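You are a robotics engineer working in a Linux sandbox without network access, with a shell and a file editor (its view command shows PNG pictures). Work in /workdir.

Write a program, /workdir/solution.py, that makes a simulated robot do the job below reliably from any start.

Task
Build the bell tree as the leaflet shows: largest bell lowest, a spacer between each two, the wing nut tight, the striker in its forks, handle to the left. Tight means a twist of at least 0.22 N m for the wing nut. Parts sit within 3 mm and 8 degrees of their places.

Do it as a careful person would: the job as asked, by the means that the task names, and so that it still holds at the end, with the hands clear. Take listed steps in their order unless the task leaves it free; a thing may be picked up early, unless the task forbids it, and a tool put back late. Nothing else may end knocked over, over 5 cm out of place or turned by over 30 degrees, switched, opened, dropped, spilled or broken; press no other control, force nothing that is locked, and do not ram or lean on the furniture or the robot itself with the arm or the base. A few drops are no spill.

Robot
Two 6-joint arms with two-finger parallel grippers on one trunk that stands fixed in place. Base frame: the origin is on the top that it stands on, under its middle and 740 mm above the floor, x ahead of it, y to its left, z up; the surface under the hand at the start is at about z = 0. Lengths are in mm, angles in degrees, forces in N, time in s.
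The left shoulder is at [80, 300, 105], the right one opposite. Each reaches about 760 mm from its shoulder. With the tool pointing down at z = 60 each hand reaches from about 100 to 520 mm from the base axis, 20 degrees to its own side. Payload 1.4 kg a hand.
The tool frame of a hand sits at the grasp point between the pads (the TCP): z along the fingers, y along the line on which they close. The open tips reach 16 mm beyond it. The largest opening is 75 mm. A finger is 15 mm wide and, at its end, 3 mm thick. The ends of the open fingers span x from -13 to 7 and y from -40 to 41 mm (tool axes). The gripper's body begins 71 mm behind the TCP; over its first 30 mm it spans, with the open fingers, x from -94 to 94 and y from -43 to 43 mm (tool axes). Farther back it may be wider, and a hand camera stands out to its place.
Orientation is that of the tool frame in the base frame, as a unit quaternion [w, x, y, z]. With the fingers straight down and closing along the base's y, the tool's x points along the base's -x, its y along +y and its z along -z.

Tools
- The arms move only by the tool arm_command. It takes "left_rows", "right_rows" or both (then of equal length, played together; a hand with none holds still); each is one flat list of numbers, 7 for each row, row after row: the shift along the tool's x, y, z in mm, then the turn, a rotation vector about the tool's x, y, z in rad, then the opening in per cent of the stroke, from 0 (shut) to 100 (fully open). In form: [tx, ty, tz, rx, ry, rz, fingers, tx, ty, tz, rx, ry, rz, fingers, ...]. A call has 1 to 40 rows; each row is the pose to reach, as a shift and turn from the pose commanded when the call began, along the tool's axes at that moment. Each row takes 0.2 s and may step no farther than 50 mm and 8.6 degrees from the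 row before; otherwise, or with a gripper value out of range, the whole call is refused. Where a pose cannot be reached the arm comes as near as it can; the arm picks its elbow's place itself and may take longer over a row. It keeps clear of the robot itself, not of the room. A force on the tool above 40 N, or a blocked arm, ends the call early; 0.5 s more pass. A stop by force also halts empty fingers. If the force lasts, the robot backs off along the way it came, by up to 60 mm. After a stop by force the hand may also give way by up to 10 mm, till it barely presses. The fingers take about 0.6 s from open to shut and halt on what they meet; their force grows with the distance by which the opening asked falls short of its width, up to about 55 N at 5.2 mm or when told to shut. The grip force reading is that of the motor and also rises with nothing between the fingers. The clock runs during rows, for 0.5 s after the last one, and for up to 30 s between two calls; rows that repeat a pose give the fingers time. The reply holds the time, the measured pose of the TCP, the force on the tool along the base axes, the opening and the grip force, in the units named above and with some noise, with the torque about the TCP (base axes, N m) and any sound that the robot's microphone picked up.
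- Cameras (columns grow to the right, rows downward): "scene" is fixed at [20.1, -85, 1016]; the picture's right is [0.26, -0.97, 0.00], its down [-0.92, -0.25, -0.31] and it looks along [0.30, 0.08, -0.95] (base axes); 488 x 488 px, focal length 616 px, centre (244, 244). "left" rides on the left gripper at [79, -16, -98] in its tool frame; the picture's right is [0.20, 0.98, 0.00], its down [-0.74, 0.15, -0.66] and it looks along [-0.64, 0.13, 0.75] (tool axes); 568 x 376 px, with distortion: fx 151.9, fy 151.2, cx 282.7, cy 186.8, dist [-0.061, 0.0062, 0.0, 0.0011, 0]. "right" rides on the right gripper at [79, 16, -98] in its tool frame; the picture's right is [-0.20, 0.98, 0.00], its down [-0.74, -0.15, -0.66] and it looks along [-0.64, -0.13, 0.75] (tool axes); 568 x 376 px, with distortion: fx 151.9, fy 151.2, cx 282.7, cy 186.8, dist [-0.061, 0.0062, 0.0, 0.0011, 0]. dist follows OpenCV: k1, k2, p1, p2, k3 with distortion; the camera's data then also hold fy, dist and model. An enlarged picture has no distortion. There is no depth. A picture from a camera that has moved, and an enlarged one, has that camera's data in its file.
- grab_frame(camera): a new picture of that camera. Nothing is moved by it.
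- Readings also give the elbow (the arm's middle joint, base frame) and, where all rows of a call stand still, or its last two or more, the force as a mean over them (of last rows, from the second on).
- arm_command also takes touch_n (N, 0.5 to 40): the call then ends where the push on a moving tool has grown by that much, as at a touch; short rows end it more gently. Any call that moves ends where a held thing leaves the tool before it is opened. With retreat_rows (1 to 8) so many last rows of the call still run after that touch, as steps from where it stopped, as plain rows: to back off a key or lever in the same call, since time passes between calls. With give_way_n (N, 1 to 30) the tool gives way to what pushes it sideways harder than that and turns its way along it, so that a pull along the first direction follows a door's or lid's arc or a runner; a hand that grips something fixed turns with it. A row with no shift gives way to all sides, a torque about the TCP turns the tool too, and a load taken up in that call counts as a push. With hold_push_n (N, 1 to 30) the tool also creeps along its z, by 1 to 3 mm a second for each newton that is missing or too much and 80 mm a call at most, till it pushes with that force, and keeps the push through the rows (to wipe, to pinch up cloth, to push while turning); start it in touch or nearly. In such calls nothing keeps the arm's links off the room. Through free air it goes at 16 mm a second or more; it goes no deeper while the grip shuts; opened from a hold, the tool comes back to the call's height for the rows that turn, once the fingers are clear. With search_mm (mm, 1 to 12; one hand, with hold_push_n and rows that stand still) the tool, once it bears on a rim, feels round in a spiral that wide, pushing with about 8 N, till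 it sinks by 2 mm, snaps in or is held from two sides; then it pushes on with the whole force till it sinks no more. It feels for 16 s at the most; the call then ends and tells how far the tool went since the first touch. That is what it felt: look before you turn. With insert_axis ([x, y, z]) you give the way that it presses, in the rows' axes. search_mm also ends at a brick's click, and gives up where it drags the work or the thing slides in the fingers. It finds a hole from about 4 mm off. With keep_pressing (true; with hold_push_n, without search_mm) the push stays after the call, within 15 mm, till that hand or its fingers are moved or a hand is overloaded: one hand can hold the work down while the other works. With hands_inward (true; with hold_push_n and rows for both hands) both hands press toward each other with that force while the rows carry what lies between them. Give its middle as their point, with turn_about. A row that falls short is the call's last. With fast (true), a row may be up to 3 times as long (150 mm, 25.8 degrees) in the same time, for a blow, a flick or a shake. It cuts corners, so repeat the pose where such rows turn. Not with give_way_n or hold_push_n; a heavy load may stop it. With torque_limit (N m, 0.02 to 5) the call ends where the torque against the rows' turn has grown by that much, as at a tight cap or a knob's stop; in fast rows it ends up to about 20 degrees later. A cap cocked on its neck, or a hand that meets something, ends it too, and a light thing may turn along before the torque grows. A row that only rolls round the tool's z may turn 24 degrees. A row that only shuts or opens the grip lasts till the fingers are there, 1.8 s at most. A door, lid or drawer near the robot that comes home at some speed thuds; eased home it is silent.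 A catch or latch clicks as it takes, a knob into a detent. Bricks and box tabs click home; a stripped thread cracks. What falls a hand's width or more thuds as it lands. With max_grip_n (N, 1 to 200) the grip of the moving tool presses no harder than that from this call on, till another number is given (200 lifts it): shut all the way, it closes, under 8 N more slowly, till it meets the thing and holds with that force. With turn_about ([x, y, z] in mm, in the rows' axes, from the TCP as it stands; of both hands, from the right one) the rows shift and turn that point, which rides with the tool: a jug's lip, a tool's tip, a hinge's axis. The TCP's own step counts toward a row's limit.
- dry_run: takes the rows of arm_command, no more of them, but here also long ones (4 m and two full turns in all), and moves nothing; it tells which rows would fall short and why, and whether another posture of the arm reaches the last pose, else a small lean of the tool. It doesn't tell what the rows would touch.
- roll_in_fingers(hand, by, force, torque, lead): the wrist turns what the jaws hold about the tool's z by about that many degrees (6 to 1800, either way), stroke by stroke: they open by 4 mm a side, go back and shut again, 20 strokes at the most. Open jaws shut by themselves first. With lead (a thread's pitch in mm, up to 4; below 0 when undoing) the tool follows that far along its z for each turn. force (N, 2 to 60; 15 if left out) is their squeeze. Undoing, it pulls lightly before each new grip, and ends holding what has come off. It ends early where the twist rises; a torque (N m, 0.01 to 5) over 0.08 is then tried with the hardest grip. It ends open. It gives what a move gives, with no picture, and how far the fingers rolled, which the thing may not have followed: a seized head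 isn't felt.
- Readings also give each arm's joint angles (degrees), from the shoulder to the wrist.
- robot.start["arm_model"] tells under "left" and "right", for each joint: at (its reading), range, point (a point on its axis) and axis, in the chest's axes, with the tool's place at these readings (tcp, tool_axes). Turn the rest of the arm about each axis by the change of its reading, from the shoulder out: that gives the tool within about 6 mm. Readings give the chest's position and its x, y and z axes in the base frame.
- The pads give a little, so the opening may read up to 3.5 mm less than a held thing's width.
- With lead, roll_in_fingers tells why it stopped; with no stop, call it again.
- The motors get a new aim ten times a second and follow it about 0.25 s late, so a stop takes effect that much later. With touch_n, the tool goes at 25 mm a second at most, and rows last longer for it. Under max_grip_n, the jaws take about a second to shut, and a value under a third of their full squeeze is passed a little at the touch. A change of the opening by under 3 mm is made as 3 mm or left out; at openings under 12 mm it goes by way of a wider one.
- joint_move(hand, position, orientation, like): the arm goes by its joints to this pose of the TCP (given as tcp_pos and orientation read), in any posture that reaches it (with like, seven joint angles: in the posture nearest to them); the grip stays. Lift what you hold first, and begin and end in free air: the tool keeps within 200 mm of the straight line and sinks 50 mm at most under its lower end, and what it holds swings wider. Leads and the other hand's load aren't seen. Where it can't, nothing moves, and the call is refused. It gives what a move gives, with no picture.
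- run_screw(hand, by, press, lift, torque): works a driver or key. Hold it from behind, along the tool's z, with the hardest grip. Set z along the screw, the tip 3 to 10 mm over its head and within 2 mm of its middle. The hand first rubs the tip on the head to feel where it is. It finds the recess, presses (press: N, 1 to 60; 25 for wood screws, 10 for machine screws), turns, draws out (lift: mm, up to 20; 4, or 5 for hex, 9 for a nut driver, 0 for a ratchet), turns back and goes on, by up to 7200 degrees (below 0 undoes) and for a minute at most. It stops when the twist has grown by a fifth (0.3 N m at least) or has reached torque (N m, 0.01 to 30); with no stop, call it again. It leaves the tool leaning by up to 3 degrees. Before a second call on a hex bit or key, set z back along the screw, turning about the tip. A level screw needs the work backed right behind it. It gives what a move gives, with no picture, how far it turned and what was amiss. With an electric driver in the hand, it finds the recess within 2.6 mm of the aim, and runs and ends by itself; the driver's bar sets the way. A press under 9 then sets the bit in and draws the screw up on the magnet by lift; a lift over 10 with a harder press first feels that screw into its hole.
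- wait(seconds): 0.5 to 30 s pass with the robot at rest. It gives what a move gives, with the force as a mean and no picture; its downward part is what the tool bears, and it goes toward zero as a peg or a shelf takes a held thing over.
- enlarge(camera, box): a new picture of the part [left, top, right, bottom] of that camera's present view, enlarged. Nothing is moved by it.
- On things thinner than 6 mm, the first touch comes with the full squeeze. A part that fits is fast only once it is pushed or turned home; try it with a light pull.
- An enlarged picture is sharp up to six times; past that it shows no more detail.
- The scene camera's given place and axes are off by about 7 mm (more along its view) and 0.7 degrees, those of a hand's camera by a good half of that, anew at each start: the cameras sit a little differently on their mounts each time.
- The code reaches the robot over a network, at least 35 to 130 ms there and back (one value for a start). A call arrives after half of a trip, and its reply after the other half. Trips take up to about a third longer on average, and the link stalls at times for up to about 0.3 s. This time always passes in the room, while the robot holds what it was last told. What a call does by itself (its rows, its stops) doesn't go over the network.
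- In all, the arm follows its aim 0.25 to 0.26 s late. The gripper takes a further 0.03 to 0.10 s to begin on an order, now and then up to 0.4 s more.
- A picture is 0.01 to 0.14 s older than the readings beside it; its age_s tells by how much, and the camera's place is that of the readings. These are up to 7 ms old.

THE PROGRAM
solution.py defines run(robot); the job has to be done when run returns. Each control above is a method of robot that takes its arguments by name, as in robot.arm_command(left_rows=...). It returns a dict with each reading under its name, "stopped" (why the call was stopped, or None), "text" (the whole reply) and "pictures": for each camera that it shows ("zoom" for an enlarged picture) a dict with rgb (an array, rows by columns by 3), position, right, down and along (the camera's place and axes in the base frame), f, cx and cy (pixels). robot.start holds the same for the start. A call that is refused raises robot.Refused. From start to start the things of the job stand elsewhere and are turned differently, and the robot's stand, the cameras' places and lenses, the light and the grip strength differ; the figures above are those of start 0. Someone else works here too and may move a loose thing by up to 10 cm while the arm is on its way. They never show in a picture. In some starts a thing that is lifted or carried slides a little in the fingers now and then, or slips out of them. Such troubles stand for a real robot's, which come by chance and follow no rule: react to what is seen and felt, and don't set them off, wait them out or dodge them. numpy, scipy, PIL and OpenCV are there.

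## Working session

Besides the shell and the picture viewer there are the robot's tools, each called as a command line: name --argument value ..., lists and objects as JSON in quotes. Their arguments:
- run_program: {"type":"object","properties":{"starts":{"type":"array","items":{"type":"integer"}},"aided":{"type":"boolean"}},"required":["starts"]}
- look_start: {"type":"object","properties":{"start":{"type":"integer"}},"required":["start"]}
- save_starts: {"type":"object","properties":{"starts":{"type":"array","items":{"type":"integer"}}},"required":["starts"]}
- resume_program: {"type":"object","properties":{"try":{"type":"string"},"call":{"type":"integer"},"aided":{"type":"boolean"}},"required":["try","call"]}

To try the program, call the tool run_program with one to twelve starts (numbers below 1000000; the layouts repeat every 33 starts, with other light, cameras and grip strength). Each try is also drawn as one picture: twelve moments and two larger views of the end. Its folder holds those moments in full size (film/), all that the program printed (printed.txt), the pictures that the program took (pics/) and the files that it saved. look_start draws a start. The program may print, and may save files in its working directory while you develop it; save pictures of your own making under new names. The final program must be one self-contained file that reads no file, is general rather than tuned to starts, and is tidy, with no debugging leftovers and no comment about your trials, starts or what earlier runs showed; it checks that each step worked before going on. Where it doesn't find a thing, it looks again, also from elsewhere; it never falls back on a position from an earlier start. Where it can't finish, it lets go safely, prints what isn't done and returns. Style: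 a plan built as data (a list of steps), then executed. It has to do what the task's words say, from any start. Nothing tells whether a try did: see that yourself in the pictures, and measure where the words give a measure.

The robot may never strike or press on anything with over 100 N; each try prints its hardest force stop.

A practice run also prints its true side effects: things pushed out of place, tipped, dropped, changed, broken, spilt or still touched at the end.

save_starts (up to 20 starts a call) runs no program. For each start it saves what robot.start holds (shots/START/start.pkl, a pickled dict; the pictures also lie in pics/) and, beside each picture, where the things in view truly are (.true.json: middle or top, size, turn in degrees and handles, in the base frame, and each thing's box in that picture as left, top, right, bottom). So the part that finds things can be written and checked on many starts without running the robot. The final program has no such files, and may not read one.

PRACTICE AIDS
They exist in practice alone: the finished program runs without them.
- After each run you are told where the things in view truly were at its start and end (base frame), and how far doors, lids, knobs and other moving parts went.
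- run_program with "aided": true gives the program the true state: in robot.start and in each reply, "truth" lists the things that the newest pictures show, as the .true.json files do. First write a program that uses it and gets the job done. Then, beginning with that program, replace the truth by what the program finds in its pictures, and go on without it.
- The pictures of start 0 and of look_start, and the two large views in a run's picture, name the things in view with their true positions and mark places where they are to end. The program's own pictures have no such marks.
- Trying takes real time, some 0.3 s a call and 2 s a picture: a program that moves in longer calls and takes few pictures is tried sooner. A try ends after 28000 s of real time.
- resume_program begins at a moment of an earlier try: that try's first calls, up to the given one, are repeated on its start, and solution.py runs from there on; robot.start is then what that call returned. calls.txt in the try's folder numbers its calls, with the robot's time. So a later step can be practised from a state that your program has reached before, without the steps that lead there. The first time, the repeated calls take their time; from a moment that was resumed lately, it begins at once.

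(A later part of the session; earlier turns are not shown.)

```bash
cd /workdir && cat src/e_arm.py src/g_things.py
```

```text
# ---------------------------------------------------------------- one arm: readings, moves and its camera

STROKE = 75.0
PLAY = np.array([0.4, 0.8, 0.9, 0.8, 0.6, 0.65])
ERROR_SIZES = np.array([2, 2, 2, 3, 3, 3, 20, 20, 20, 1, 1, 2, 1.5, 2.5])


class Trouble(Exception):
    """A step did not come off."""


def numbers(values):
    return [float(v) for v in np.ravel(values)]


def true_pose(hand, q, errors):
    """Where the fingers are at some readings, given the errors of the joints, the arm's foot and the gripper."""
    return Pose(errors[6:9], turn([*errors[9:11], 0])) @ tool_pose(hand, q + errors[:6]) @ Pose(errors[11:])


def pose_gap(a, b):
    """One length for how far two poses are apart, a degree counting as a millimetre."""
    return size(np.r_[a(TIP) - b(TIP), turn_of(a.R @ b.R.T)])


class Friction:
    """How far each joint rests from its command: a sag, and a play against the way it last moved."""

    def __init__(self):
        self.state = np.c_[np.zeros(6), PLAY]
        self.spread = np.tile(np.diag([0.3, 0.15]) ** 2, (6, 1, 1))

    def lag(self, way):
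        return self.state[:, 0] - way * self.state[:, 1]

    def doubt(self, sag):
        self.spread[:, 0, 0] += sag ** 2

    def learn(self, lag, way, moved):
        self.spread += np.diag([0.08, 0.02]) ** 2
        surprise = np.clip(lag - self.lag(way), -1.0, 1.0)
        for joint in np.flatnonzero(moved):
            h = np.array([1.0, -way[joint]])
            gain = self.spread[joint] @ h / (h @ self.spread[joint] @ h + 0.16 ** 2)
            self.state[joint] += gain * surprise[joint]
            self.spread[joint] -= np.outer(gain, h @ self.spread[joint])
        self.state[:, 1] = np.clip(self.state[:, 1], 0.3 * PLAY, 2 * PLAY)


class Arm:
    def __init__(self, robot, hand):
        self.robot, self.hand = robot, hand
        self.errors = np.zeros(len(ERROR_SIZES))
        self.friction = Friction()
        self.way = np.zeros(6)
        self.sent = None
        self.part = self.held = self.grasp = None
        self.calibrated = False
        self.read(robot.start)
        self.asked_opening = STROKE
        self.lens = robot.start['pictures'][hand]
        self.mount = Pose([79.0, -16.0 * SIDE[hand], -97.7], self.reading.R.T @ camera_pose(self.lens).R)

    def read(self, reply):
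        self.reply = reply
        w, x, y, z = reply[self.hand + '_orientation']
        self.reading = Pose(reply[self.hand + '_tcp_pos'], Rotation.from_quat([x, y, z, w]).as_matrix())
        coarse, fine = np.delete(reply[self.hand + '_joint angles'], 2), joints_for(self.hand, self.reading)
        self.q = fine if fine is not None and np.abs(fine - coarse).max() < 1.5 else coarse
        self.opening = reply[self.hand + '_opening']

    @property
    def pose(self):
        return self.place(self.q)

    def place(self, q):
        return true_pose(self.hand, q, self.errors)

    def solve(self, pose):
        """The readings at which the fingers have this pose, or None."""
        foot = Pose(self.errors[6:9], turn([*self.errors[9:11], 0]))
        q = joints_for(self.hand, foot.inverse() @ pose @ Pose(-self.errors[11:]))
        return None if q is None else q - self.errors[:6]

    def line(self, start, end, step=10.0):
        """The joint path of a straight move, or None where it leaves the arm's reach."""
        count = int(np.ceil(max(size(end.p - start.p) / step, size(turn_of(end.R @ start.R.T)) / 6, 1)))
        path = [self.solve(start.towards(end, k / count)) for k in range(1, count + 1)]
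        return path if min(map(joint_room, path)) > 0.5 else None

    def rows(self, commands):
        back = tool_pose(self.hand, self.sent).inverse()
        steps = [back @ tool_pose(self.hand, q) for q in commands]
        fingers = np.clip(self.asked_opening / STROKE * 100, 0, 100)
        return numbers([[*step.p, *np.radians(turn_of(step.R)), fingers] for step in steps])

    def refuses(self, pose):
        """Whether the arm would stop short of a pose to keep clear of the robot's body."""
        if self.sent is None:
            self.take_over()
        q = self.solve(pose)
        text = self.robot.dry_run(**{self.hand + '_rows': self.rows([self.q if q is None else q])})['text']
        return 'no clear posture' in text and 'other arm' not in text

    def take_over(self):
        """Command the place where the arm stands, so that the rows have a known start."""
        self.sent, self.way = np.clip(self.q, JOINT_LOW, JOINT_HIGH), np.zeros(6)
        pose = tool_pose(self.hand, self.sent)
        x, y, z, w = Rotation.from_matrix(pose.R).as_quat()
        with contextlib.suppress(self.robot.Refused):
            self.read(self.robot.joint_move(hand=self.hand, position=numbers(pose.p), orientation=numbers([w, x, y, z]),
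                                            like=numbers(np.insert(self.sent, 2, 0))))

    def divide(self, start, end, pace):
        """Even steps between two joint commands, each short enough for a row."""
        for count in itertools.count(int(np.abs(end - start).max() // 8) + 1):
            steps = np.linspace(start, end, count + 1)
            poses = [tool_pose(self.hand, q) for q in steps]
            if all(size(a.p - b.p) <= pace and size(turn_of(a.R @ b.R.T)) <= 7.5 for a, b in zip(poses, poses[1:])):
                return list(steps[1:])

    def send(self, commands, pace=45.0, hold=1, **options):
        """Play joint commands as rows of at most pace mm."""
        if self.sent is None:
            self.take_over()
        rows = [self.sent]
        for q in commands:
            rows += self.divide(rows[-1], np.clip(q, JOINT_LOW - 1.5, JOINT_HIGH + 1.5), pace)
        rows = rows[1:] + rows[-1:] * hold
        while rows:
            turns = np.reshape(self.rows(rows[:40]), (-1, 7))[:, 3:6]
            count = 1
            while count < len(turns) and size(turns[count] - turns[count - 1]) < np.radians(8.5):
                count += 1
            self.read(self.robot.arm_command(**{self.hand + '_rows': self.rows(rows[:count])}, **options))
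            self.sent, rows = rows[count - 1], rows[count:]
            if self.reply['stopped']:
                self.sent = None
                return False
        if 'out of reach' in self.reply['text'] and np.abs(self.q - self.sent).max() > 3:
            self.take_over()
        return True

    def follow(self, path, pace=45.0, hold=1, free=True, **options):
        """Go through joint readings; each command leads its joint by what the friction holds it back."""
        if self.sent is None:
            self.take_over()
        begin, turning, commands = self.q, self.q.copy(), [self.sent]
        for q in path:
            moves = (np.abs(q - turning) > 0.12) | ((q - turning) * self.way > 0)
            way = np.where(moves, np.sign(q - turning), self.way)
            lag = self.friction.lag(way)
            if len(commands) == 1:
                commands.append(np.where(way != self.way, begin - self.friction.lag(0.8 * way), self.sent))
            turning, self.way = np.where(moves, q, turning), way
            commands.append(np.where(moves, q - lag, commands[-1]))
        done = self.send(commands[1:], pace, hold, **options)
        if done and free:
            self.friction.doubt(np.abs(self.q - begin).max() / 200)
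            self.friction.learn(self.q - self.sent, self.way, (self.q - begin) * self.way > 0.4)
        return done

    def settle(self, goal, within=1.2, tries=6):
        """Nudge the joints till the fingers are at a pose; tells how far they are still off."""
        aim_q = self.solve(goal)
        for _ in range(tries if joint_room(aim_q) > -1 else 0):
            gap = pose_gap(self.pose, goal)
            if gap < within or self.sent is None:
                break
            miss = aim_q - self.q
            effect = np.array([pose_gap(self.place(self.q + step), self.pose) for step in np.diag(miss)])
            moves = effect > 0.3 * min(gap, 2 * within)
            way = np.where(moves, np.sign(miss), self.way)
            slack = self.friction.lag(way) - (self.q - self.sent)
            change = np.where(way != self.way, 0.8 * miss - 0.8 * slack, miss + 0.04 * way)
            self.way, begin = way, self.q
            if self.send([self.sent + np.clip(change, -3, 3) * moves], hold=1):
                self.friction.learn(self.q - self.sent, way, (self.q - begin) * way > 0.2)
        return pose_gap(self.pose, goal)

    def go(self, goal, pace=30.0, within=None, **options):
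        """Move the fingers along a straight line."""
        path = self.line(self.pose, goal, min(pace, 20.0))
        if path is None:
            raise Trouble(f'the {self.hand} arm cannot go straight on')
        done = self.follow(path, max(pace, 20.0), **options)
        if done and within:
            self.settle(goal, within)
        return done

    def grip(self, opening, **options):
        if self.sent is None:
            self.take_over()
        self.asked_opening = opening
        self.send([self.sent], hold=2, **options)
        return self.opening

    def relax(self):
        """Stop pressing on what the hand touches."""
        self.way = np.zeros(6)
        self.send([self.q - self.friction.lag(self.way)])

    def twist(self):
        """The torque with which something resists a clockwise turn of the hand, seen from above."""
        return self.reply[self.hand + '_moment'][2]

    def holds(self):
        return self.grasp.width / 2 - 1 < self.opening < self.grasp.width + 4

    def load(self):
        return self.part.at(self.pose @ self.held)

    def rest(self, seconds=0.5):
        self.read(self.robot.wait(seconds=seconds))

    def camera(self):
        return self.pose @ self.mount

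    def look(self, points, margin=1.15):
        """An enlarged picture that takes in some points."""
        local = self.camera().inverse()(np.atleast_2d(points))
        flat = np.clip(local[:, :2] / np.maximum(local[:, 2:], 10.0), -2.2, 2.2)
        r2 = np.minimum((flat ** 2).sum(1, keepdims=True), 5.0)
        k1, k2 = self.lens['dist'][:2]
        pixels = flat * (1 + k1 * r2 + k2 * r2 ** 2) * self.lens['f'] + [self.lens['cx'], self.lens['cy']]
        return self.picture(box_around(pixels, self.lens['rgb'].shape, margin))

    def picture(self, box=None):
        box = box or [0, 0, *self.lens['rgb'].shape[1::-1]]
        return View(self.robot.enlarge(camera=self.hand, box=box)['pictures']['zoom'], self.camera())

    def sight(self, opening):
        """A test for which points, given in the tool's frame, the camera shows past the gripper."""
        view = View({'rgb': np.zeros((200, 300, 3)), 'f': 95, 'cx': 150, 'cy': 100}, self.mount)
        for body in gripper_bodies(opening):
            view.hide(body, 3)
        return lambda points: view.shown(view.project(points)) & (view.depth(points) > 40)

    def find_fingertips(self):
        """Set the camera's place on the hand right by where it sees the open fingertips."""
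        pieces = finger_tips(self.opening)
        view = self.look(self.pose([(0, y, z) for y in (-50, 50) for z in (22, -8)]))
        view.pose = self.mount
        fits = []
        for nearer in (0, 8, -8):
            start = slide_outline(view, pieces, Pose(-nearer * self.mount.R[:, 2]), 40)
            fits.append(fit_outline([view], pieces, start, [9, 9, 9, 0.02, 0.02, 0.02], reaches=(12, 8, 5, 3, 2, 2)))
        best = max(fits, key=lambda fit: fit.count)
        if best.support > 0.8:
            self.mount = self.mount.shifted(-best.pose.p)
        return best.support > 0.8


def box_around(pixels, shape, margin):
    """A box with the picture's proportions, enlarged six times at most."""
    whole = np.array(shape[1::-1], float)
    low, high = np.clip(pixels.min(0), 0, whole), np.clip(pixels.max(0), 0, whole)
    half = whole / 2 * np.clip(((high - low) / whole).max() * margin, 1 / 6, 1)
    middle = np.clip((low + high) / 2, half, whole - half)
    return [int(round(v)) for v in np.r_[middle - half, middle + half]]
# ---------------------------------------------------------------- the things of the job

class Part:
    """A loose part. Its frame has z along its bore; seat and top are where it bears and is borne on in the stack."""

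    def __init__(self, kind, pose, width=0):
        self.kind, self.pose, self.width = kind, pose, width
        if kind == 'bell':
            self.shape, self.top = bell_shape(width), bell_height(width)
            self.seat, self.neck = self.top - BELL_BORE_LENGTH, self.top - BOSS_HEIGHT
        elif kind == 'spacer':
            self.shape, self.seat, self.neck, self.top = spacer_shape(), 0.0, 0.0, SPACER_HEIGHT
        elif kind == 'nut':
            self.shape, self.seat, self.neck, self.top = nut_shape(), 0.0, 1.0, HUB_HEIGHT
        else:
            self.shape, self.seat, self.neck, self.top = striker_shape(), 0.0, 0.0, 0.0
        self.points = np.vstack([piece.points for piece in self.shape])

    def __str__(self):
        return f'{self.width} mm bell' if self.kind == 'bell' else self.kind

    @property
    def middle(self):
        return (self.points.min(0) + self.points.max(0)) / 2

    @property
    def upright(self):
        return self.pose.tilt < 45

    def world(self):
        return self.pose(self.points)

    def at(self, pose):
        moved = copy.copy(self)
        moved.pose = pose
        return moved

    def resting(self, spot, R):
        """The part with these axes and its middle over a spot of the table."""
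        return self.at(Pose([*(spot[:2] - (R @ self.middle)[:2]), -(self.points @ R[2]).min()], R))

    def restings(self, spot, along=None):
        """The ways in which the part may lie at a spot; a striker lies along a direction, if that is known."""
        if self.kind == 'striker':
            axes = [rot_z(yaw) for yaw in (range(0, 360, 30) if along is None else (along, along + 180))]
        else:
            axes = [np.eye(3)] + [rot_z(yaw) @ rot_x(90) for yaw in range(0, 180, 30) if self.kind == 'spacer']
        return [self.resting(spot, R) for R in axes]

    def solids(self):
        if self.kind == 'bell' and self.pose.tilt < 10:
            foot, r = self.pose.p[2], self.width / 2
            rings = ((r, 0.45 * self.neck), (0.85 * r, 0.75 * self.neck), (0.6 * r, self.neck - 1), (BOSS_RADIUS, self.top))
            return [solid(self.pose, (0, 0), height=(foot, foot + top), radius=radius) for radius, top in rings]
        world = self.world()
        middle, sides, yaw = cv2.minAreaRect(np.float32(world[:, :2]))
        return [solid(Pose([*middle, 0], rot_z(yaw)), (0, 0), np.array(sides) / 2, (world[:, 2].min(), world[:, 2].max()))]

    def balls(self):
        """Balls in its own frame that cover it."""
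        if self.kind == 'bell':
            ring = lathe([(self.width / 2 - 9, 8)], 12)
            return np.vstack([np.c_[ring, np.full(len(ring), 10.0)], [(0, 0, self.top - 10, 14)]])
        if self.kind == 'striker':
            return np.array([(x, 0, 0, 9 if x < -40 or x > 75 else 5) for x in np.linspace(-81, 81, 15)])
        return np.array([(0, 0, self.top / 2, 10.5)] + [(x, 0, 15, 7) for x in (-15, 15) if self.kind == 'nut'])


class Stand:
    def __init__(self, pose):
        self.pose, self.stack = pose, []

    def level(self, count=None):
        """The height on which the next part will bear, or the one after so many."""
        return SLEEVE_TOP + sum(part.top - part.seat for part in self.stack[:count])

    def place_for(self, part, count=None):
        """A part's pose in the stand's frame as the next in the stack, or after so many."""
        return Pose(ROD + Z * (self.level(count) - part.seat))

    def shape(self):
        pieces = stand_shape(self.level())
        for count, part in enumerate(self.stack):
            place = self.place_for(part, count)
            pieces += [Piece(place(piece.points), 'any', 3 + count, 0.6)
                       for piece in part.shape if piece.layer == 0]
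        return pieces

    def solids(self, rod=True):
        """The stand's bodies; without the rod, only the parts that stand out from it are among them."""
        solids = [solid(self.pose, (0, 0), PLATE[:2], (0, PLATE[2])),
                  *(solid(self.pose, (x, FORK_Y), (4, 9), (0, FORK_TOP)) for x in (-FORK_X, FORK_X))]
        for count, part in enumerate(self.stack):
            part.pose = self.pose @ self.place_for(part, count)
            solids += part.solids()[:None if rod else 2] if part.kind == 'bell' else []
        return solids + rod * [solid(self.pose, ROD[:2], height=(0, self.level()), radius=BOSS_RADIUS),
                               solid(self.pose, ROD[:2], height=(0, ROD_TOP), radius=4)]


LEAFLET_SLOPE = 0.57
LEAFLET_CORNERS = np.vstack([block((-210, 210), (0, 193), [0]), block((-210, 210), [151], [265])])


def leaflet_solids(pose):
    """The leaflet's easel as steps; its frame lies under the middle of its front edge, with y to the back."""
    fronts = np.arange(0, 265, 53) * LEAFLET_SLOPE
    return [solid(pose, (0, (front + 200) / 2), (220, (200 - front) / 2), (0, front / LEAFLET_SLOPE + 56))
            for front in fronts]
```

```bash
cd /workdir && L() { awk -v a=$2 -v b=$3 '$1>=a && $1<=b' runs/$1/log.txt | cut -c1-${4:-165}; }; L 042_start58 628 672; echo; L 042_start67 660 710
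```

```text
628 726s sight_fitted -> <[363.1 -19.4 142.8] y-124 t1> 0.91/156 
628 726s STEP start the wing nut on the thread
628 726s > take nut<[276.8 244.5   7.3] y-26 t91> left lean -15 turned 0 at [ 0.   0.  16.5]
634 738s   inspect -> nut<[276.1 249.2   7.1] y-25 t89> 0.72/95 
634 738s  confirm left nut<[276.1 249.2   7.1] y-25 t89> -> True  
635 740s  move z24 off [0.5 1.  1.2] 0.2 deg op 60.60 F [ 0.3 -0.2  0.9]
636 740s  refit nut moved [ 0.7  1.1 -1.7] turn [-1.1  0.9  0. ] 0.68/104
637 741s  move z6 off [-1.7  0.5  0.1] 0.5 deg op 60.60 F [0.7 0.7 3.2]
638 741s  refit nut moved [ 0.5 -3.3  5.7] turn [-0.8 -1.3 -0.6] 0.84/148
645 748s  move z6 off [ 0.7 -0.8  0.7] 0.2 deg op 60.40 F [4.7 4.5 7.9]
647 752s  move z51 off [ 0.  -1.7  1.6] 0.8 deg op 40.00 F [ 0.4 -1.  -2.7]
648 752s   refit nut moved [-1.   0.2 -1.4] turn [ 0.6 -8.8 -0.5] 0.36/43
648 752s  sight_held -> False 0.68/104 0.84/148 0.36/43 
648 752s > enter left 3.63
652 761s   refit nut moved [-0.9  0.1 -0.9] turn [ 0.3 -4.  -0.4] 0.47/67
652 761s  sight_held -> False 0.47/67 
654 761s  sight_near -> <[353.8  -9.3  -0.4] y-124 t0> 0.97/100 0.90/245 
654 761s   seat [  0.5  -0.7 198. ]
661 769s  move z192 off [-0.7 -1.7  1.2] 0.4 deg op 39.80 F [-0.9  1.   0.3]
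663 769s  sight_near -> <[352.7 -11.3  -1.2] y-124 t0> 0.94/117 0.87/261 
663 769s   seat [  0.3   4.8 184. ]
664 772s  STOP stopped in row 6 (left hand): the held thing left the tool; the commanded pose is now the 
664 772s  TEXT heard: thud 
664 772s TROUBLE in enter the left hand was stopped 
664 772s > recover

660 791s  refit nut moved [-0.1 -0.5 -0.7] turn [ 0.4  1.9 -0.7] 0.88/119
661 792s  move z9 off [ 0.3 -1.3 -1.2] 0.5 deg op 60.70 F [-0.5 -0.2  1. ]
662 792s  refit nut moved [-0.6 -0.1 -0.8] turn [3.1 4.2 0.2] 0.81/121
669 799s  move z2 off [-0.2  0.2  1.4] 0.4 deg op 60.70 F [-2.5 -3.1 10.1]
671 804s  move z49 off [  4.8  -3.6 -13.3] 3.6 deg op 40.30 F [ 0.8  0.1 -1. ]
672 804s   refit nut moved [0.9 0.1 1.5] turn [-1.1  0.8  0.2] 0.81/101
672 804s  sight_held -> True 0.88/119 0.81/121 0.81/101 
672 804s > enter left -27.30
675 810s   refit nut moved [-1.7  0.   2.3] turn [-0.3  0.8  0.6] 0.83/103
675 810s  sight_held -> True 0.83/103 
677 810s  sight_near -> <[183.3 -11.8   1.6] y-123 t1> 0.94/114 0.90/269 
677 810s   seat [  4.2  -2.4 198.3]
680 815s  move z187 off [-0.   0.2 -0.4] 0.4 deg op 40.30 F [-0.4  1.2 -1.4]
682 815s  sight_near -> <[183.  -10.5   1.5] y-123 t1> 0.98/131 0.84/260 
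682 815s   seat [  0.1   5.2 181.8]
683 818s  STOP stopped in row 6 (left hand): the held thing left the tool; the commanded pose is now the 
683 818s TROUBLE in enter the left hand was stopped 
683 818s > recover
686 822s  STOP stopped in row 4 (left hand): the held thing left the tool; the commanded pose is now the 
688 824s > enter left -27.09
692 828s   refit nut moved [-0.1 -0.1  0.6] turn [-0.   0.6 -0. ] 0.02/2
692 828s  sight_held -> False 0.02/2 
694 828s  sight_near -> <[181.6 -12.7   1.7] y-123 t1> 0.90/110 0.88/254 
694 828s   seat [  3.7   0.2 198.8]
701 835s TROUBLE in enter the nut slipped 
701 835s > recover
709 844s  sight_near -> <[179.2 -11.7   2.4] y-123 t1> 0.93/273 0.83/338 
710 844s sight_fitted -> <[191.9 -17.9 175. ] y-61 t1> 0.92/97 
710 844s STEP turn the wing nut tight
710 844s turning_way -> [right 50 13.08 121.08]  
```

```bash
cd /workdir && L() { awk -v a=$2 -v b=$3 '$1>=a && $1<=b' runs/$1/log.txt | cut -c1-${4:-165}; }; L 042_start54 688 770 | grep -v "sight_near\|^.... ....s   seat" ; echo; L 042_start60 761 830 | grep -v "sight_near"; echo; L 042_start37 652 690
```

```text
688 810s sight_fitted -> <[ 427.9 -165.5  142.8] y-150 t1> 0.93/157 
688 810s STEP start the wing nut on the thread
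688 810s > take nut<[283.1 -80.7   6.3] y-42 t91> left lean -32 turned 0 at [ 0.   0.  16.5]
692 820s   inspect -> nut<[280.7 -85.8  11.6] y-43 t92> 0.83/96 
692 820s  confirm left nut<[280.7 -85.8  11.6] y-43 t92> -> True  
694 823s  move z29 off [ 0.3 -0.  -0.7] 0.3 deg op 60.50 F [-0.4  0.6  1.1]
695 823s  refit nut moved [-0.2 -0.4 -1.1] turn [-0.7 -0.6 -0.1] 0.85/116
696 824s  move z12 off [ 0.4 -1.3  1. ] 0.1 deg op 60.50 F [0.7 0.  2. ]
697 824s  refit nut moved [0.  0.2 0.7] turn [ 1.1  0.4 -0.6] 0.89/132
700 828s  move z6 off [ 0.5 -0.8 -0.1] 0.2 deg op 60.50 F [ 3.7 -1.5  2.5]
702 832s  move z51 off [ 1.3  0.2 -4.5] 0.6 deg op 41.50 F [ 0.   0.4 -2.6]
703 832s   refit nut moved [-1.4  0.3  1.3] turn [-0.1  0.1 -2. ] 0.88/113
703 832s  sight_held -> True 0.85/116 0.89/132 0.88/113 
703 832s > enter left -21.67
707 840s   refit nut moved [ 0. -0.  0.] turn [-0.  -0.2 -0.2] 0.89/117
707 840s  sight_held -> True 0.89/117 
709 840s   seat [  0.   -3.1 197.1]
716 848s  move z186 off [-1.4 -0.5 -0.7] 0.4 deg op 41.50 F [-0.3 -0.4  1.1]
718 848s   seat [ -0.9   7.1 180.7]
725 857s  move z186 off [ 1.2 -0.7 -1.2] 0.2 deg op 41.50 F [-1.6  3.9 -1.8]
727 857s   seat [  2.    4.9 181. ]
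728 859s  move z172 off [ 3.5 -0.9 10.3] 1.6 deg op 41.50 seat [ -4.1   1.6 180.1] F [ 2.3 -3.9  2.4]
728 859s  FEEL nut left h-22 lean -32 [0 5] -> [  3.5   4.2 178.2] calls 19
735 867s  move z186 off [ 0.9 -0.1 -0.5] 0.3 deg op 41.50 F [ 1.1 -1.7  0.7]
737 867s   seat [  0.2  -1.6 180.8]
741 872s  move z187 off [-0.3  0.5 -0.2] 0.3 deg op 41.50 F [ 1.8 -0.9  0.2]
743 872s   seat [ -0.7  -0.6 181.5]
750 880s  move z187 off [-0.8  1.  -2.2] 0.5 deg op 41.50 F [-2.   4.6 -2.6]
752 880s   seat [ -1.8   0.4 180.7]
759 888s  move z186 off [-0.6  1.5  0.1] 0.5 deg op 41.50 F [-2.1  4.1 -3. ]
761 888s   seat [  0.2   1.7 183.1]
762 891s  move z171 off [ 1.2 -1.4  6.1] 0.5 deg op 41.50 seat [  1.4   2.9 175.1] F [ 1.2 -3.7  3.6]
762 891s  FEEL nut left h-22 lean -32 [0 0] -> [  1.2  -1.4 174.1] calls 34
762 891s enter -> <[ 424.1 -149.1    1.1] y-150 t1>  cpu 6
766 899s move z198 off [4.2 4.3 6.3] 1.3 deg op 62.60 F [ 3.2 -2.8  1.4]
769 899s sight_fitted -> <[ 431.7 -165.2  174.7] y4 t1> 0.95/124 
769 899s STEP turn the wing nut tight
769 899s turning_way -> [right 50 -40.05 79.95]  

761 809s sight_fitted -> <[ 405.5 -302.6  141.3] y-142 t1> 0.96/159 
761 809s STEP start the wing nut on the thread
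761 809s > take nut<[ 340.3 -104.2    7.9] y-68 t89> right lean 15 turned 180 at [ 0.   0.  16.5]
764 815s   inspect -> nut<[ 339.6 -102.4   10.4] y-69 t90> 0.83/126 
764 815s  confirm right nut<[ 339.6 -102.4   10.4] y-69 t90> -> True  
765 817s  move z26 off [-0.5 -0.1  1. ] 0.3 deg op 60.80 F [ 0.5 -0.4  1.2]
766 817s  refit nut moved [-0.4  0.2  0.3] turn [0.5 0.1 0.3] 0.86/138
767 818s  move z10 off [-1.  -0.9 -0.7] 0.3 deg op 60.80 F [-0.1 -0.9  1.2]
768 818s  refit nut moved [ 0.4 -0.5 -0. ] turn [-0.4 -0.4 -0.3] 0.87/150
773 823s  move z4 off [0.6 0.2 0.7] 0.2 deg op 60.80 F [ 1.1 -0.7  5.5]
775 827s  move z49 off [-1.1  1.  -3.1] 0.6 deg op 40.30 F [ 0.5 -0.4 -1.8]
776 827s   refit nut moved [-1.3  0.2  0.5] turn [ 0.4  0.4 -0.9] 0.48/71
776 827s  sight_held -> False 0.86/138 0.87/150 0.48/71 
776 827s > put_down right
778 834s  move z27 off [ 0.7 -1.   0.8] 0.3 deg op 40.30 F [-0.2 -0.6  0. ]
779 836s  STOP stopped in row 5 (right hand): the held thing left the tool; the commanded pose is now the
779 836s TROUBLE in put_down the right hand was stopped 
779 836s > recover
787 852s > scan right
789 852s  inspect -> nut<[ 331.  -120.1    1.5] y-56 t0> 0.88/71 
789 852s scan -> view  
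789 852s SURVEY 1 missing [] stand <[ 398.4 -291.8    0. ] y-142 t0>
789 852s > take nut<[ 331.  -120.1    1.5] y-56 t0> right lean 40 turned 0 at [0.  0.  5.5]
795 861s   inspect -> nut<[ 327.8 -119.4    1.6] y-56 t0> 0.78/100 
795 861s  confirm right nut<[ 327.8 -119.4    1.6] y-56 t0> -> True  
796 863s  move z29 off [2.3 0.1 0.2] 0.5 deg op 35.90 F [-0.3 -0.4  0.5]
797 863s  refit nut moved [-1.   3.2  0.8] turn [-0.5  0.1  0.3] 0.82/109
799 865s  move z14 off [-0.7 -0.4 -0.6] 0.4 deg op 35.90 F [-1.2 -1.2 -1. ]
800 865s  refit nut moved [-0.7  1.2  0.1] turn [-0.   0.   0.1] 0.75/94
804 870s  move z8 off [-0.6 -0.3 -0.3] 0.1 deg op 35.90 F [-1.2 -1.6 -1.4]
806 872s  move z52 off [ 1.   1.  -4.5] 0.5 deg op 15.90 F [ 0.3 -1.2 -1.9]
807 872s   refit nut moved [-1.1 -0.   1.8] turn [-0.7  0.4  0.4] 0.69/66
807 872s  sight_held -> True 0.82/109 0.75/94 0.69/66 
807 872s > enter right 39.60
809 878s   refit nut moved [-0.9 -0.2  2.1] turn [-0.7  1.8  0.2] 0.65/60
809 878s  sight_held -> True 0.65/60 
811 878s   seat [  2.7   1.4 201. ]
818 886s  move z188 off [0.9 0.  1.9] 0.2 deg op 15.90 F [-0.8  0.9 -1.3]
820 886s   seat [  0.1   3.6 183.4]
821 889s  move z174 off [-0.5 -1.1  8.5] 1.7 deg op 15.90 seat [  1.4  -3.4 176.5] F [ 0.7 -1.3  4. ]
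821 889s  FEEL nut right h40 lean 40 [0 5] -> [ -0.3   3.8 176.5] calls 10
827 895s  move z188 off [ 0.   0.  -0.6] 0.2 deg op 15.90 F [ 1.7 -1.   0.1]
829 895s   seat [  0.6   0.9 181.8]

652 724s sight_fitted -> <[ 389.  -266.   142.9] y112 t1> 0.96/150 
652 724s STEP start the wing nut on the thread
655 724s > take nut<[ 208.  -168.4    8.6] y-39 t91> left lean 42 turned 180 at [ 0.   0.  16.5]
658 733s   inspect -> nut<[ 207.2 -171.8    9. ] y-39 t90> 0.92/146 
658 733s  confirm left nut<[ 207.2 -171.8    9. ] y-39 t90> -> True  
659 735s  move z27 off [-0.3  1.6  1. ] 0.5 deg op 61.00 F [ 1.5 -0.6  1. ]
660 735s  refit nut moved [-1.5  0.  -0. ] turn [-0.1  0.1  0.1] 0.96/164
661 736s  move z11 off [-1.7  1.3 -0.7] 0.4 deg op 61.00 F [0.7 0.4 0.9]
662 736s  refit nut moved [ 0.2 -0.  -0.2] turn [-0.1  0.   0.3] 0.94/159
669 743s  move z5 off [-0.2  1.4  0.6] 0.5 deg op 60.80 F [3.3 1.6 5.3]
671 747s  move z50 off [ -0.2  -3.2 -10.2] 0.7 deg op 41.00 F [ 0.2  1.1 -1.7]
672 747s   refit nut moved [ 1.6 -0.3 -2.6] turn [ 0.2  1.4 -0.4] 0.70/104
672 747s  sight_held -> True 0.96/164 0.94/159 0.70/104 
672 747s > put_down left
674 754s  move z23 off [ 0.4 -0.4  0.2] 0.3 deg op 41.00 F [ 0.2 -0.3  0.3]
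675 756s  move z5 off [ 0.7 -1.2  7.2] 0.7 deg op 41.00 seat [270.1  44.5   5.8] F [ 1.7 -0.6  4.2]
678 759s  move z56 off [ 0.7  0.4 -3.9] 0.8 deg op 60.80 F [ 0.3  1.1 -0.8]
679 759s   inspect -> nut<[249.5 -32.2   0.2] y59 t1> 0.87/114 
679 759s  confirm left nut<[249.5 -32.2   0.2] y59 t1> -> False  
679 759s > take nut<[249.5 -32.2   0.2] y59 t1> right lean 45 turned 0 at [0.  0.  5.5]
683 768s   inspect -> nut<[249.9 -31.4   1.8] y60 t1> 0.89/108 
683 768s  confirm right nut<[249.9 -31.4   1.8] y60 t1> -> True  
685 771s  move z30 off [-0.4  0.9 -1.5] 0.1 deg op 34.70 F [-3.3 -0.9 -0.2]
686 771s  refit nut moved [ 1.4 -0.9 -0. ] turn [-0.6  0.1 -0.6] 0.75/88
688 773s  move z13 off [-0.2 -0.3 -1.5] 0.2 deg op 34.70 F [0.1 2.4 0.6]
689 773s  refit nut moved [ 0.3 -0.8 -0. ] turn [-0.1  0.1 -0.1] 0.84/78
```

```bash
cd /workdir && L() { awk -v a=$2 -v b=$3 '$1>=a && $1<=b' runs/$1/log.txt | cut -c1-${4:-165}; }; L 042_start37 988 1016; echo; L 042_start60 1316 1421 | grep -v "refit\|sight_held"; echo; L 042_start97 500 530
```

```text
988 1328s move z204 off [ 1.1 -0.2 -0.6] 0.4 deg op 62.10 F [ 0.3 -1.  -2. ]
988 1328s STEP lay the striker in its forks
988 1328s > take striker<[ 525.  -439.5    8.9] y-40 t0> right lean 35 turned 0 at [0. 0. 0.]
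990 1333s   inspect -> striker<[ 527.9 -446.2    7.1] y-42 t0> 0.69/70 
990 1333s  confirm right striker<[ 527.9 -446.2    7.1] y-42 t0> -> True  
991 1335s  move z27 off [-1.8 -0.6  0.3] 0.3 deg op 24.10 F [-0.6  0.3  0.9]
992 1335s  refit striker moved [-2.8  3.5  5.8] turn [0.2 0.4 0.2] 0.68/78
994 1337s  move z16 off [1.1 0.3 0.5] 0.5 deg op 24.10 F [ 0.4 -0.2  0.7]
995 1337s  refit striker moved [ 1.9 -0.6 -2.4] turn [-0.4 -1.1  1.3] 0.98/121
996 1338s  move z8 off [-0.2  0.1  0.8] 0.2 deg op 24.10 F [-1.2  0.7  1.4]
998 1341s  move z53 off [-1.1  0.5 -9.4] 1.1 deg op 4.50 F [-0.5  1.2 -2.8]
999 1341s   refit striker moved [-1.4 -0.2 -0.4] turn [ 0.3 -0.4 -0.6] 0.97/99
999 1341s  sight_held -> True 0.68/78 0.98/121 0.97/99 
999 1341s > put_down right
1003 1348s  move z17 off [ 0.2 -0.4 -0.9] 0.3 deg op 4.40 F [-0.9  0.1 -2.7]
1004 1349s  move z-1 off [ 5.6 -0.5  8.1] 1.3 deg op 4.40 seat [-161.7   92.2   10. ] F [-0.5  0.6  7. ]
1007 1353s  move z50 off [ 1.9 -0.3  2.1] 0.9 deg op 24.40 F [ 0.8  0.  -1.6]
1008 1353s   inspect -> striker<[ 365.7 -453.    11.1] y-27 t0> 0.70/71 
1008 1353s  confirm right striker<[ 365.7 -453.    11.1] y-27 t0> -> True  
1008 1353s > take striker<[ 365.7 -453.    11.1] y-27 t0> right lean 5 turned 0 at [62.  0.  0.]
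1011 1358s   inspect -> striker<[ 364.3 -452.7   11.4] y-26 t0> 0.99/132 
1011 1358s  confirm right striker<[ 364.3 -452.7   11.4] y-26 t0> -> True  
1012 1359s  move z29 off [0.4 1.5 0.6] 0.5 deg op 24.40 F [ 0.6 -0.4  1.4]
1013 1359s  refit striker moved [ 0.9  1.5 -0. ] turn [-0.  -0.   0.4] 0.97/110
1015 1361s  move z12 off [ 0.8  0.5 -1.9] 0.5 deg op 24.40 F [ 2.3 -1.2  0.5]
1016 1361s  refit striker moved [ 0.6 -1.1 -0.1] turn [ 0.1  0.  -0. ] 0.98/112

1316 1627s move z202 off [ 1.9 -2.8  0.4] 0.3 deg op 62.40 F [ 0.2 -0.2 -2.4]
1316 1627s STEP lay the striker in its forks
1316 1627s > take striker<[ 520.1 -457.4    8. ] y-19 t0> right lean 20 turned 0 at [-76.  -0.  -0.]
1318 1636s   inspect -> striker<[ 519.  -460.5    9.8] y-19 t0> 0.97/111 
1318 1636s  confirm right striker<[ 519.  -460.5    9.8] y-19 t0> -> True  
1320 1638s  move z28 off [0.8 0.5 0.7] 0.6 deg op 34.30 F [0.6 0.3 1.9]
1322 1640s  move z11 off [-1.3  1.  -0.6] 0.4 deg op 34.30 F [0.4 0.4 2.1]
1330 1647s  move z5 off [-0.5  0.7 -1.7] 0.1 deg op 34.30 F [ 2.2 -1.8  0.3]
1332 1650s  move z48 off [-1.8  0.2 -8.1] 1.3 deg op 15.60 F [-1.   0.6 -2.5]
1333 1650s > put_down right
1337 1658s  move z18 off [-0.8 -0.2 -1.2] 0.7 deg op 15.60 F [ 1.4 -0.1  0. ]
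1338 1659s  move z-0 off [3.3 3.2 4.2] 1.2 deg op 15.60 seat [149.2  71.7   8. ] F [ 0.1 -0.1  2. ]
1341 1663s  move z51 off [1.7 2.5 0.4] 0.5 deg op 33.50 F [ 0.   0.9 -1.5]
1342 1663s   inspect -> striker<[ 333.6 -451.8   10. ] y-74 t0> 0.98/123 
1342 1663s  confirm right striker<[ 333.6 -451.8   10. ] y-74 t0> -> True  
1342 1663s > take striker<[ 333.6 -451.8   10. ] y-74 t0> right lean 5 turned 0 at [-58.  -0.  -0.]
1345 1669s   inspect -> striker<[ 333.6 -453.7   10.6] y-74 t0> 0.96/110 
1345 1669s  confirm right striker<[ 333.6 -453.7   10.6] y-74 t0> -> True  
1346 1671s  move z27 off [-0.6 -1.5 -0.7] 0.2 deg op 33.50 F [-0.6  0.4  0. ]
1348 1672s  move z10 off [ 0.1 -0.2 -0.3] 0.6 deg op 33.50 F [-0.1 -0.5  0.8]
1356 1679s  move z4 off [0.8 0.6 0.6] 0.1 deg op 33.50 F [-0.5 -1.1  1.3]
1358 1682s  move z49 off [ 0.6 -0.2 -0.8] 0.2 deg op 15.60 F [-0.1  0.  -1.7]
1359 1682s > put_down right
1363 1693s  move z17 off [-0.7  0.  -1.6] 0.5 deg op 15.60 F [-2.3  0.4 -0.3]
1364 1695s  move z-1 off [1.6 0.1 5.7] 0.7 deg op 15.60 seat [147.4 110.2   8.5] F [1.7 1.3 6.6]
1367 1699s  move z50 off [-0.6  0.3 -1.3] 0.2 deg op 33.50 F [-1.8 -0.4 -1.4]
1368 1699s   inspect -> striker<[ 359.  -480.9   10.9] y-121 t1> 0.99/109 
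1368 1699s  confirm right striker<[ 359.  -480.9   10.9] y-121 t1> -> True  
1368 1699s > take striker<[ 359.  -480.9   10.9] y-121 t1> right lean 5 turned 180 at [0. 0. 0.]
1368 1699s TROUBLE in take the right arm finds no clear way 
1368 1699s > recover
1372 1705s > take striker<[ 359.  -480.9   10.9] y-121 t1> right lean -10 turned 180 at [15.  0.  0.]
1372 1705s TROUBLE in take the right arm finds no clear way 
1372 1705s > recover
1376 1711s > take striker<[ 359.  -480.9   10.9] y-121 t1> right lean 20 turned 180 at [0. 0. 0.]
1379 1720s   inspect -> striker<[ 356.9 -484.2    9.7] y-121 t1> 0.97/111 
1379 1720s  confirm right striker<[ 356.9 -484.2    9.7] y-121 t1> -> True  
1381 1723s  move z28 off [ 0.1 -1.4 -1.4] 0.1 deg op 23.40 F [0.2 0.2 1.5]
1383 1724s  move z12 off [0.1 0.1 1.8] 0.1 deg op 23.40 F [1.  0.9 1.9]
1391 1731s  move z6 off [ 1.  -0.8 -0.7] 0.6 deg op 23.40 F [-0.8 -0.2 -1.4]
1393 1734s  move z50 off [ 0.9  1.2 -4.7] 0.4 deg op 4.70 F [ 0.   0.6 -1.2]
1399 1741s sight_near -> <[ 399.  -289.3    0.4] y-142 t1> 0.83/595 0.83/595 
1399 1741s  seat [ 6.3 64.8 76.3]
1403 1746s move z44 off [-0.   0.3  0.7] 0.4 deg op 4.70 F [-1.3 -1.  -1.6]
1406 1746s sight_near -> <[ 397.4 -291.4    0.7] y-142 t1> 0.93/669 0.93/669 
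1406 1746s  seat [ 7.2 67.8 49.5]
1413 1754s move z29 off [0.8 0.8 1.3] 0.2 deg op 4.70 seat [ -8.  -66.7  35.3] F [-9.   6.1 13.5]
1414 1755s STOP stopped in row 1 (right hand): the force on the tool passed its limit at 40 N (the reading
1416 1757s move z64 off [ 0.1  0.2 -0.5] 0.6 deg op 14.60 F [-0.9 -0.8 -0.8]
1419 1761s  sight_near -> <[ 396.8 -293.     0.6] y-142 t0> 0.92/712 0.92/712 
1420 1761s sight_fitted -> <[ 372.2 -245.9   33. ] y-142 t33> 0.87/144 
1420 1761s STEP take the hands away
1421 1764s END cpu 221

500 579s  move z51 off [-0.5  0.1  0.1] 0.2 deg op 17.70 F [ 0.4  0.3 -1.7]
501 579s   refit spacer moved [ 0.3  0.2 -1.2] turn [-0.2  0.3  0.2] 1.00/44
501 579s  sight_held -> True 1.00/72 1.00/74 1.00/44 
501 579s > enter right -1.15
503 583s   refit spacer moved [ 0.1 -0.  -0. ] turn [ 0.1  0.7 -0.1] 1.00/44
503 583s  sight_held -> True 1.00/44 
505 583s  sight_near -> <[ 422.1 -250.2    0.9] y-62 t0> 0.83/452 0.83/452 
505 583s   seat [ -0.5   1.3 196.9]
512 591s  move z186 off [0.2 0.1 1.2] 0.2 deg op 17.70 F [-2.9  0.1 -2.8]
514 591s  sight_near -> <[ 422.1 -251.7    0.7] y-62 t0> 0.82/418 0.82/418 
514 591s   seat [  0.1   1.6 183.4]
516 594s  move z186 off [-0.1  0.2  0.6] 0.3 deg op 17.70 F [0.8 0.1 1.7]
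518 594s  sight_near -> <[ 421.6 -251.2    0.3] y-62 t0> 0.82/415 0.82/415 
518 594s   seat [  0.4   0.2 182.9]
519 597s  move z172 off [-0.1  0.1  2.1] 0.5 deg op 17.70 seat [  0.4   0.5 170.4] F [2.6 1.9 1.1]
519 597s  FEEL spacer right h-1 lean 30 [0 0] -> [ -0.1   0.1 170.1] calls 14
519 597s enter -> <[ 421.6 -251.2    0.3] y-62 t0>  cpu 2
520 598s move z150 off [-0.   0.3 21.4] 3.1 deg op 17.70 seat [  0.3   0.7 167.6] F [-0.2  0.9  8.6]
521 602s wobble -> None  
522 604s move z144 off [-0.4  0.4 -0.1] 0.4 deg op 17.70 seat [ -0.1   0.2 140.4] F [3.2 1.  1.1]
523 605s move z131 off [-0.2 -0.2  2.7] 0.2 deg op 17.70 seat [  0.5   0.1 129.9] F [-0.6  0.3  1.3]
525 608s move z172 off [ 2.  -1.1  3.2] 0.6 deg op 34.70 F [-0.2 -0.8 -1.8]
527 608s  sight_near -> <[ 421.5 -250.3    1.9] y-62 t0> 0.78/258 0.75/419 
528 608s sight_fitted -> <[ 434.  -243.7  126.5] y-62 t1> 0.89/55 
528 608s STEP put the 64 mm bell on the rod
528 608s > sweep 64 mm bell<[ 782.7 -333.     0.5] y-0 t0>
528 608s TROUBLE in sweep no hand can get at the 64 mm bell 
528 608s > recover
```

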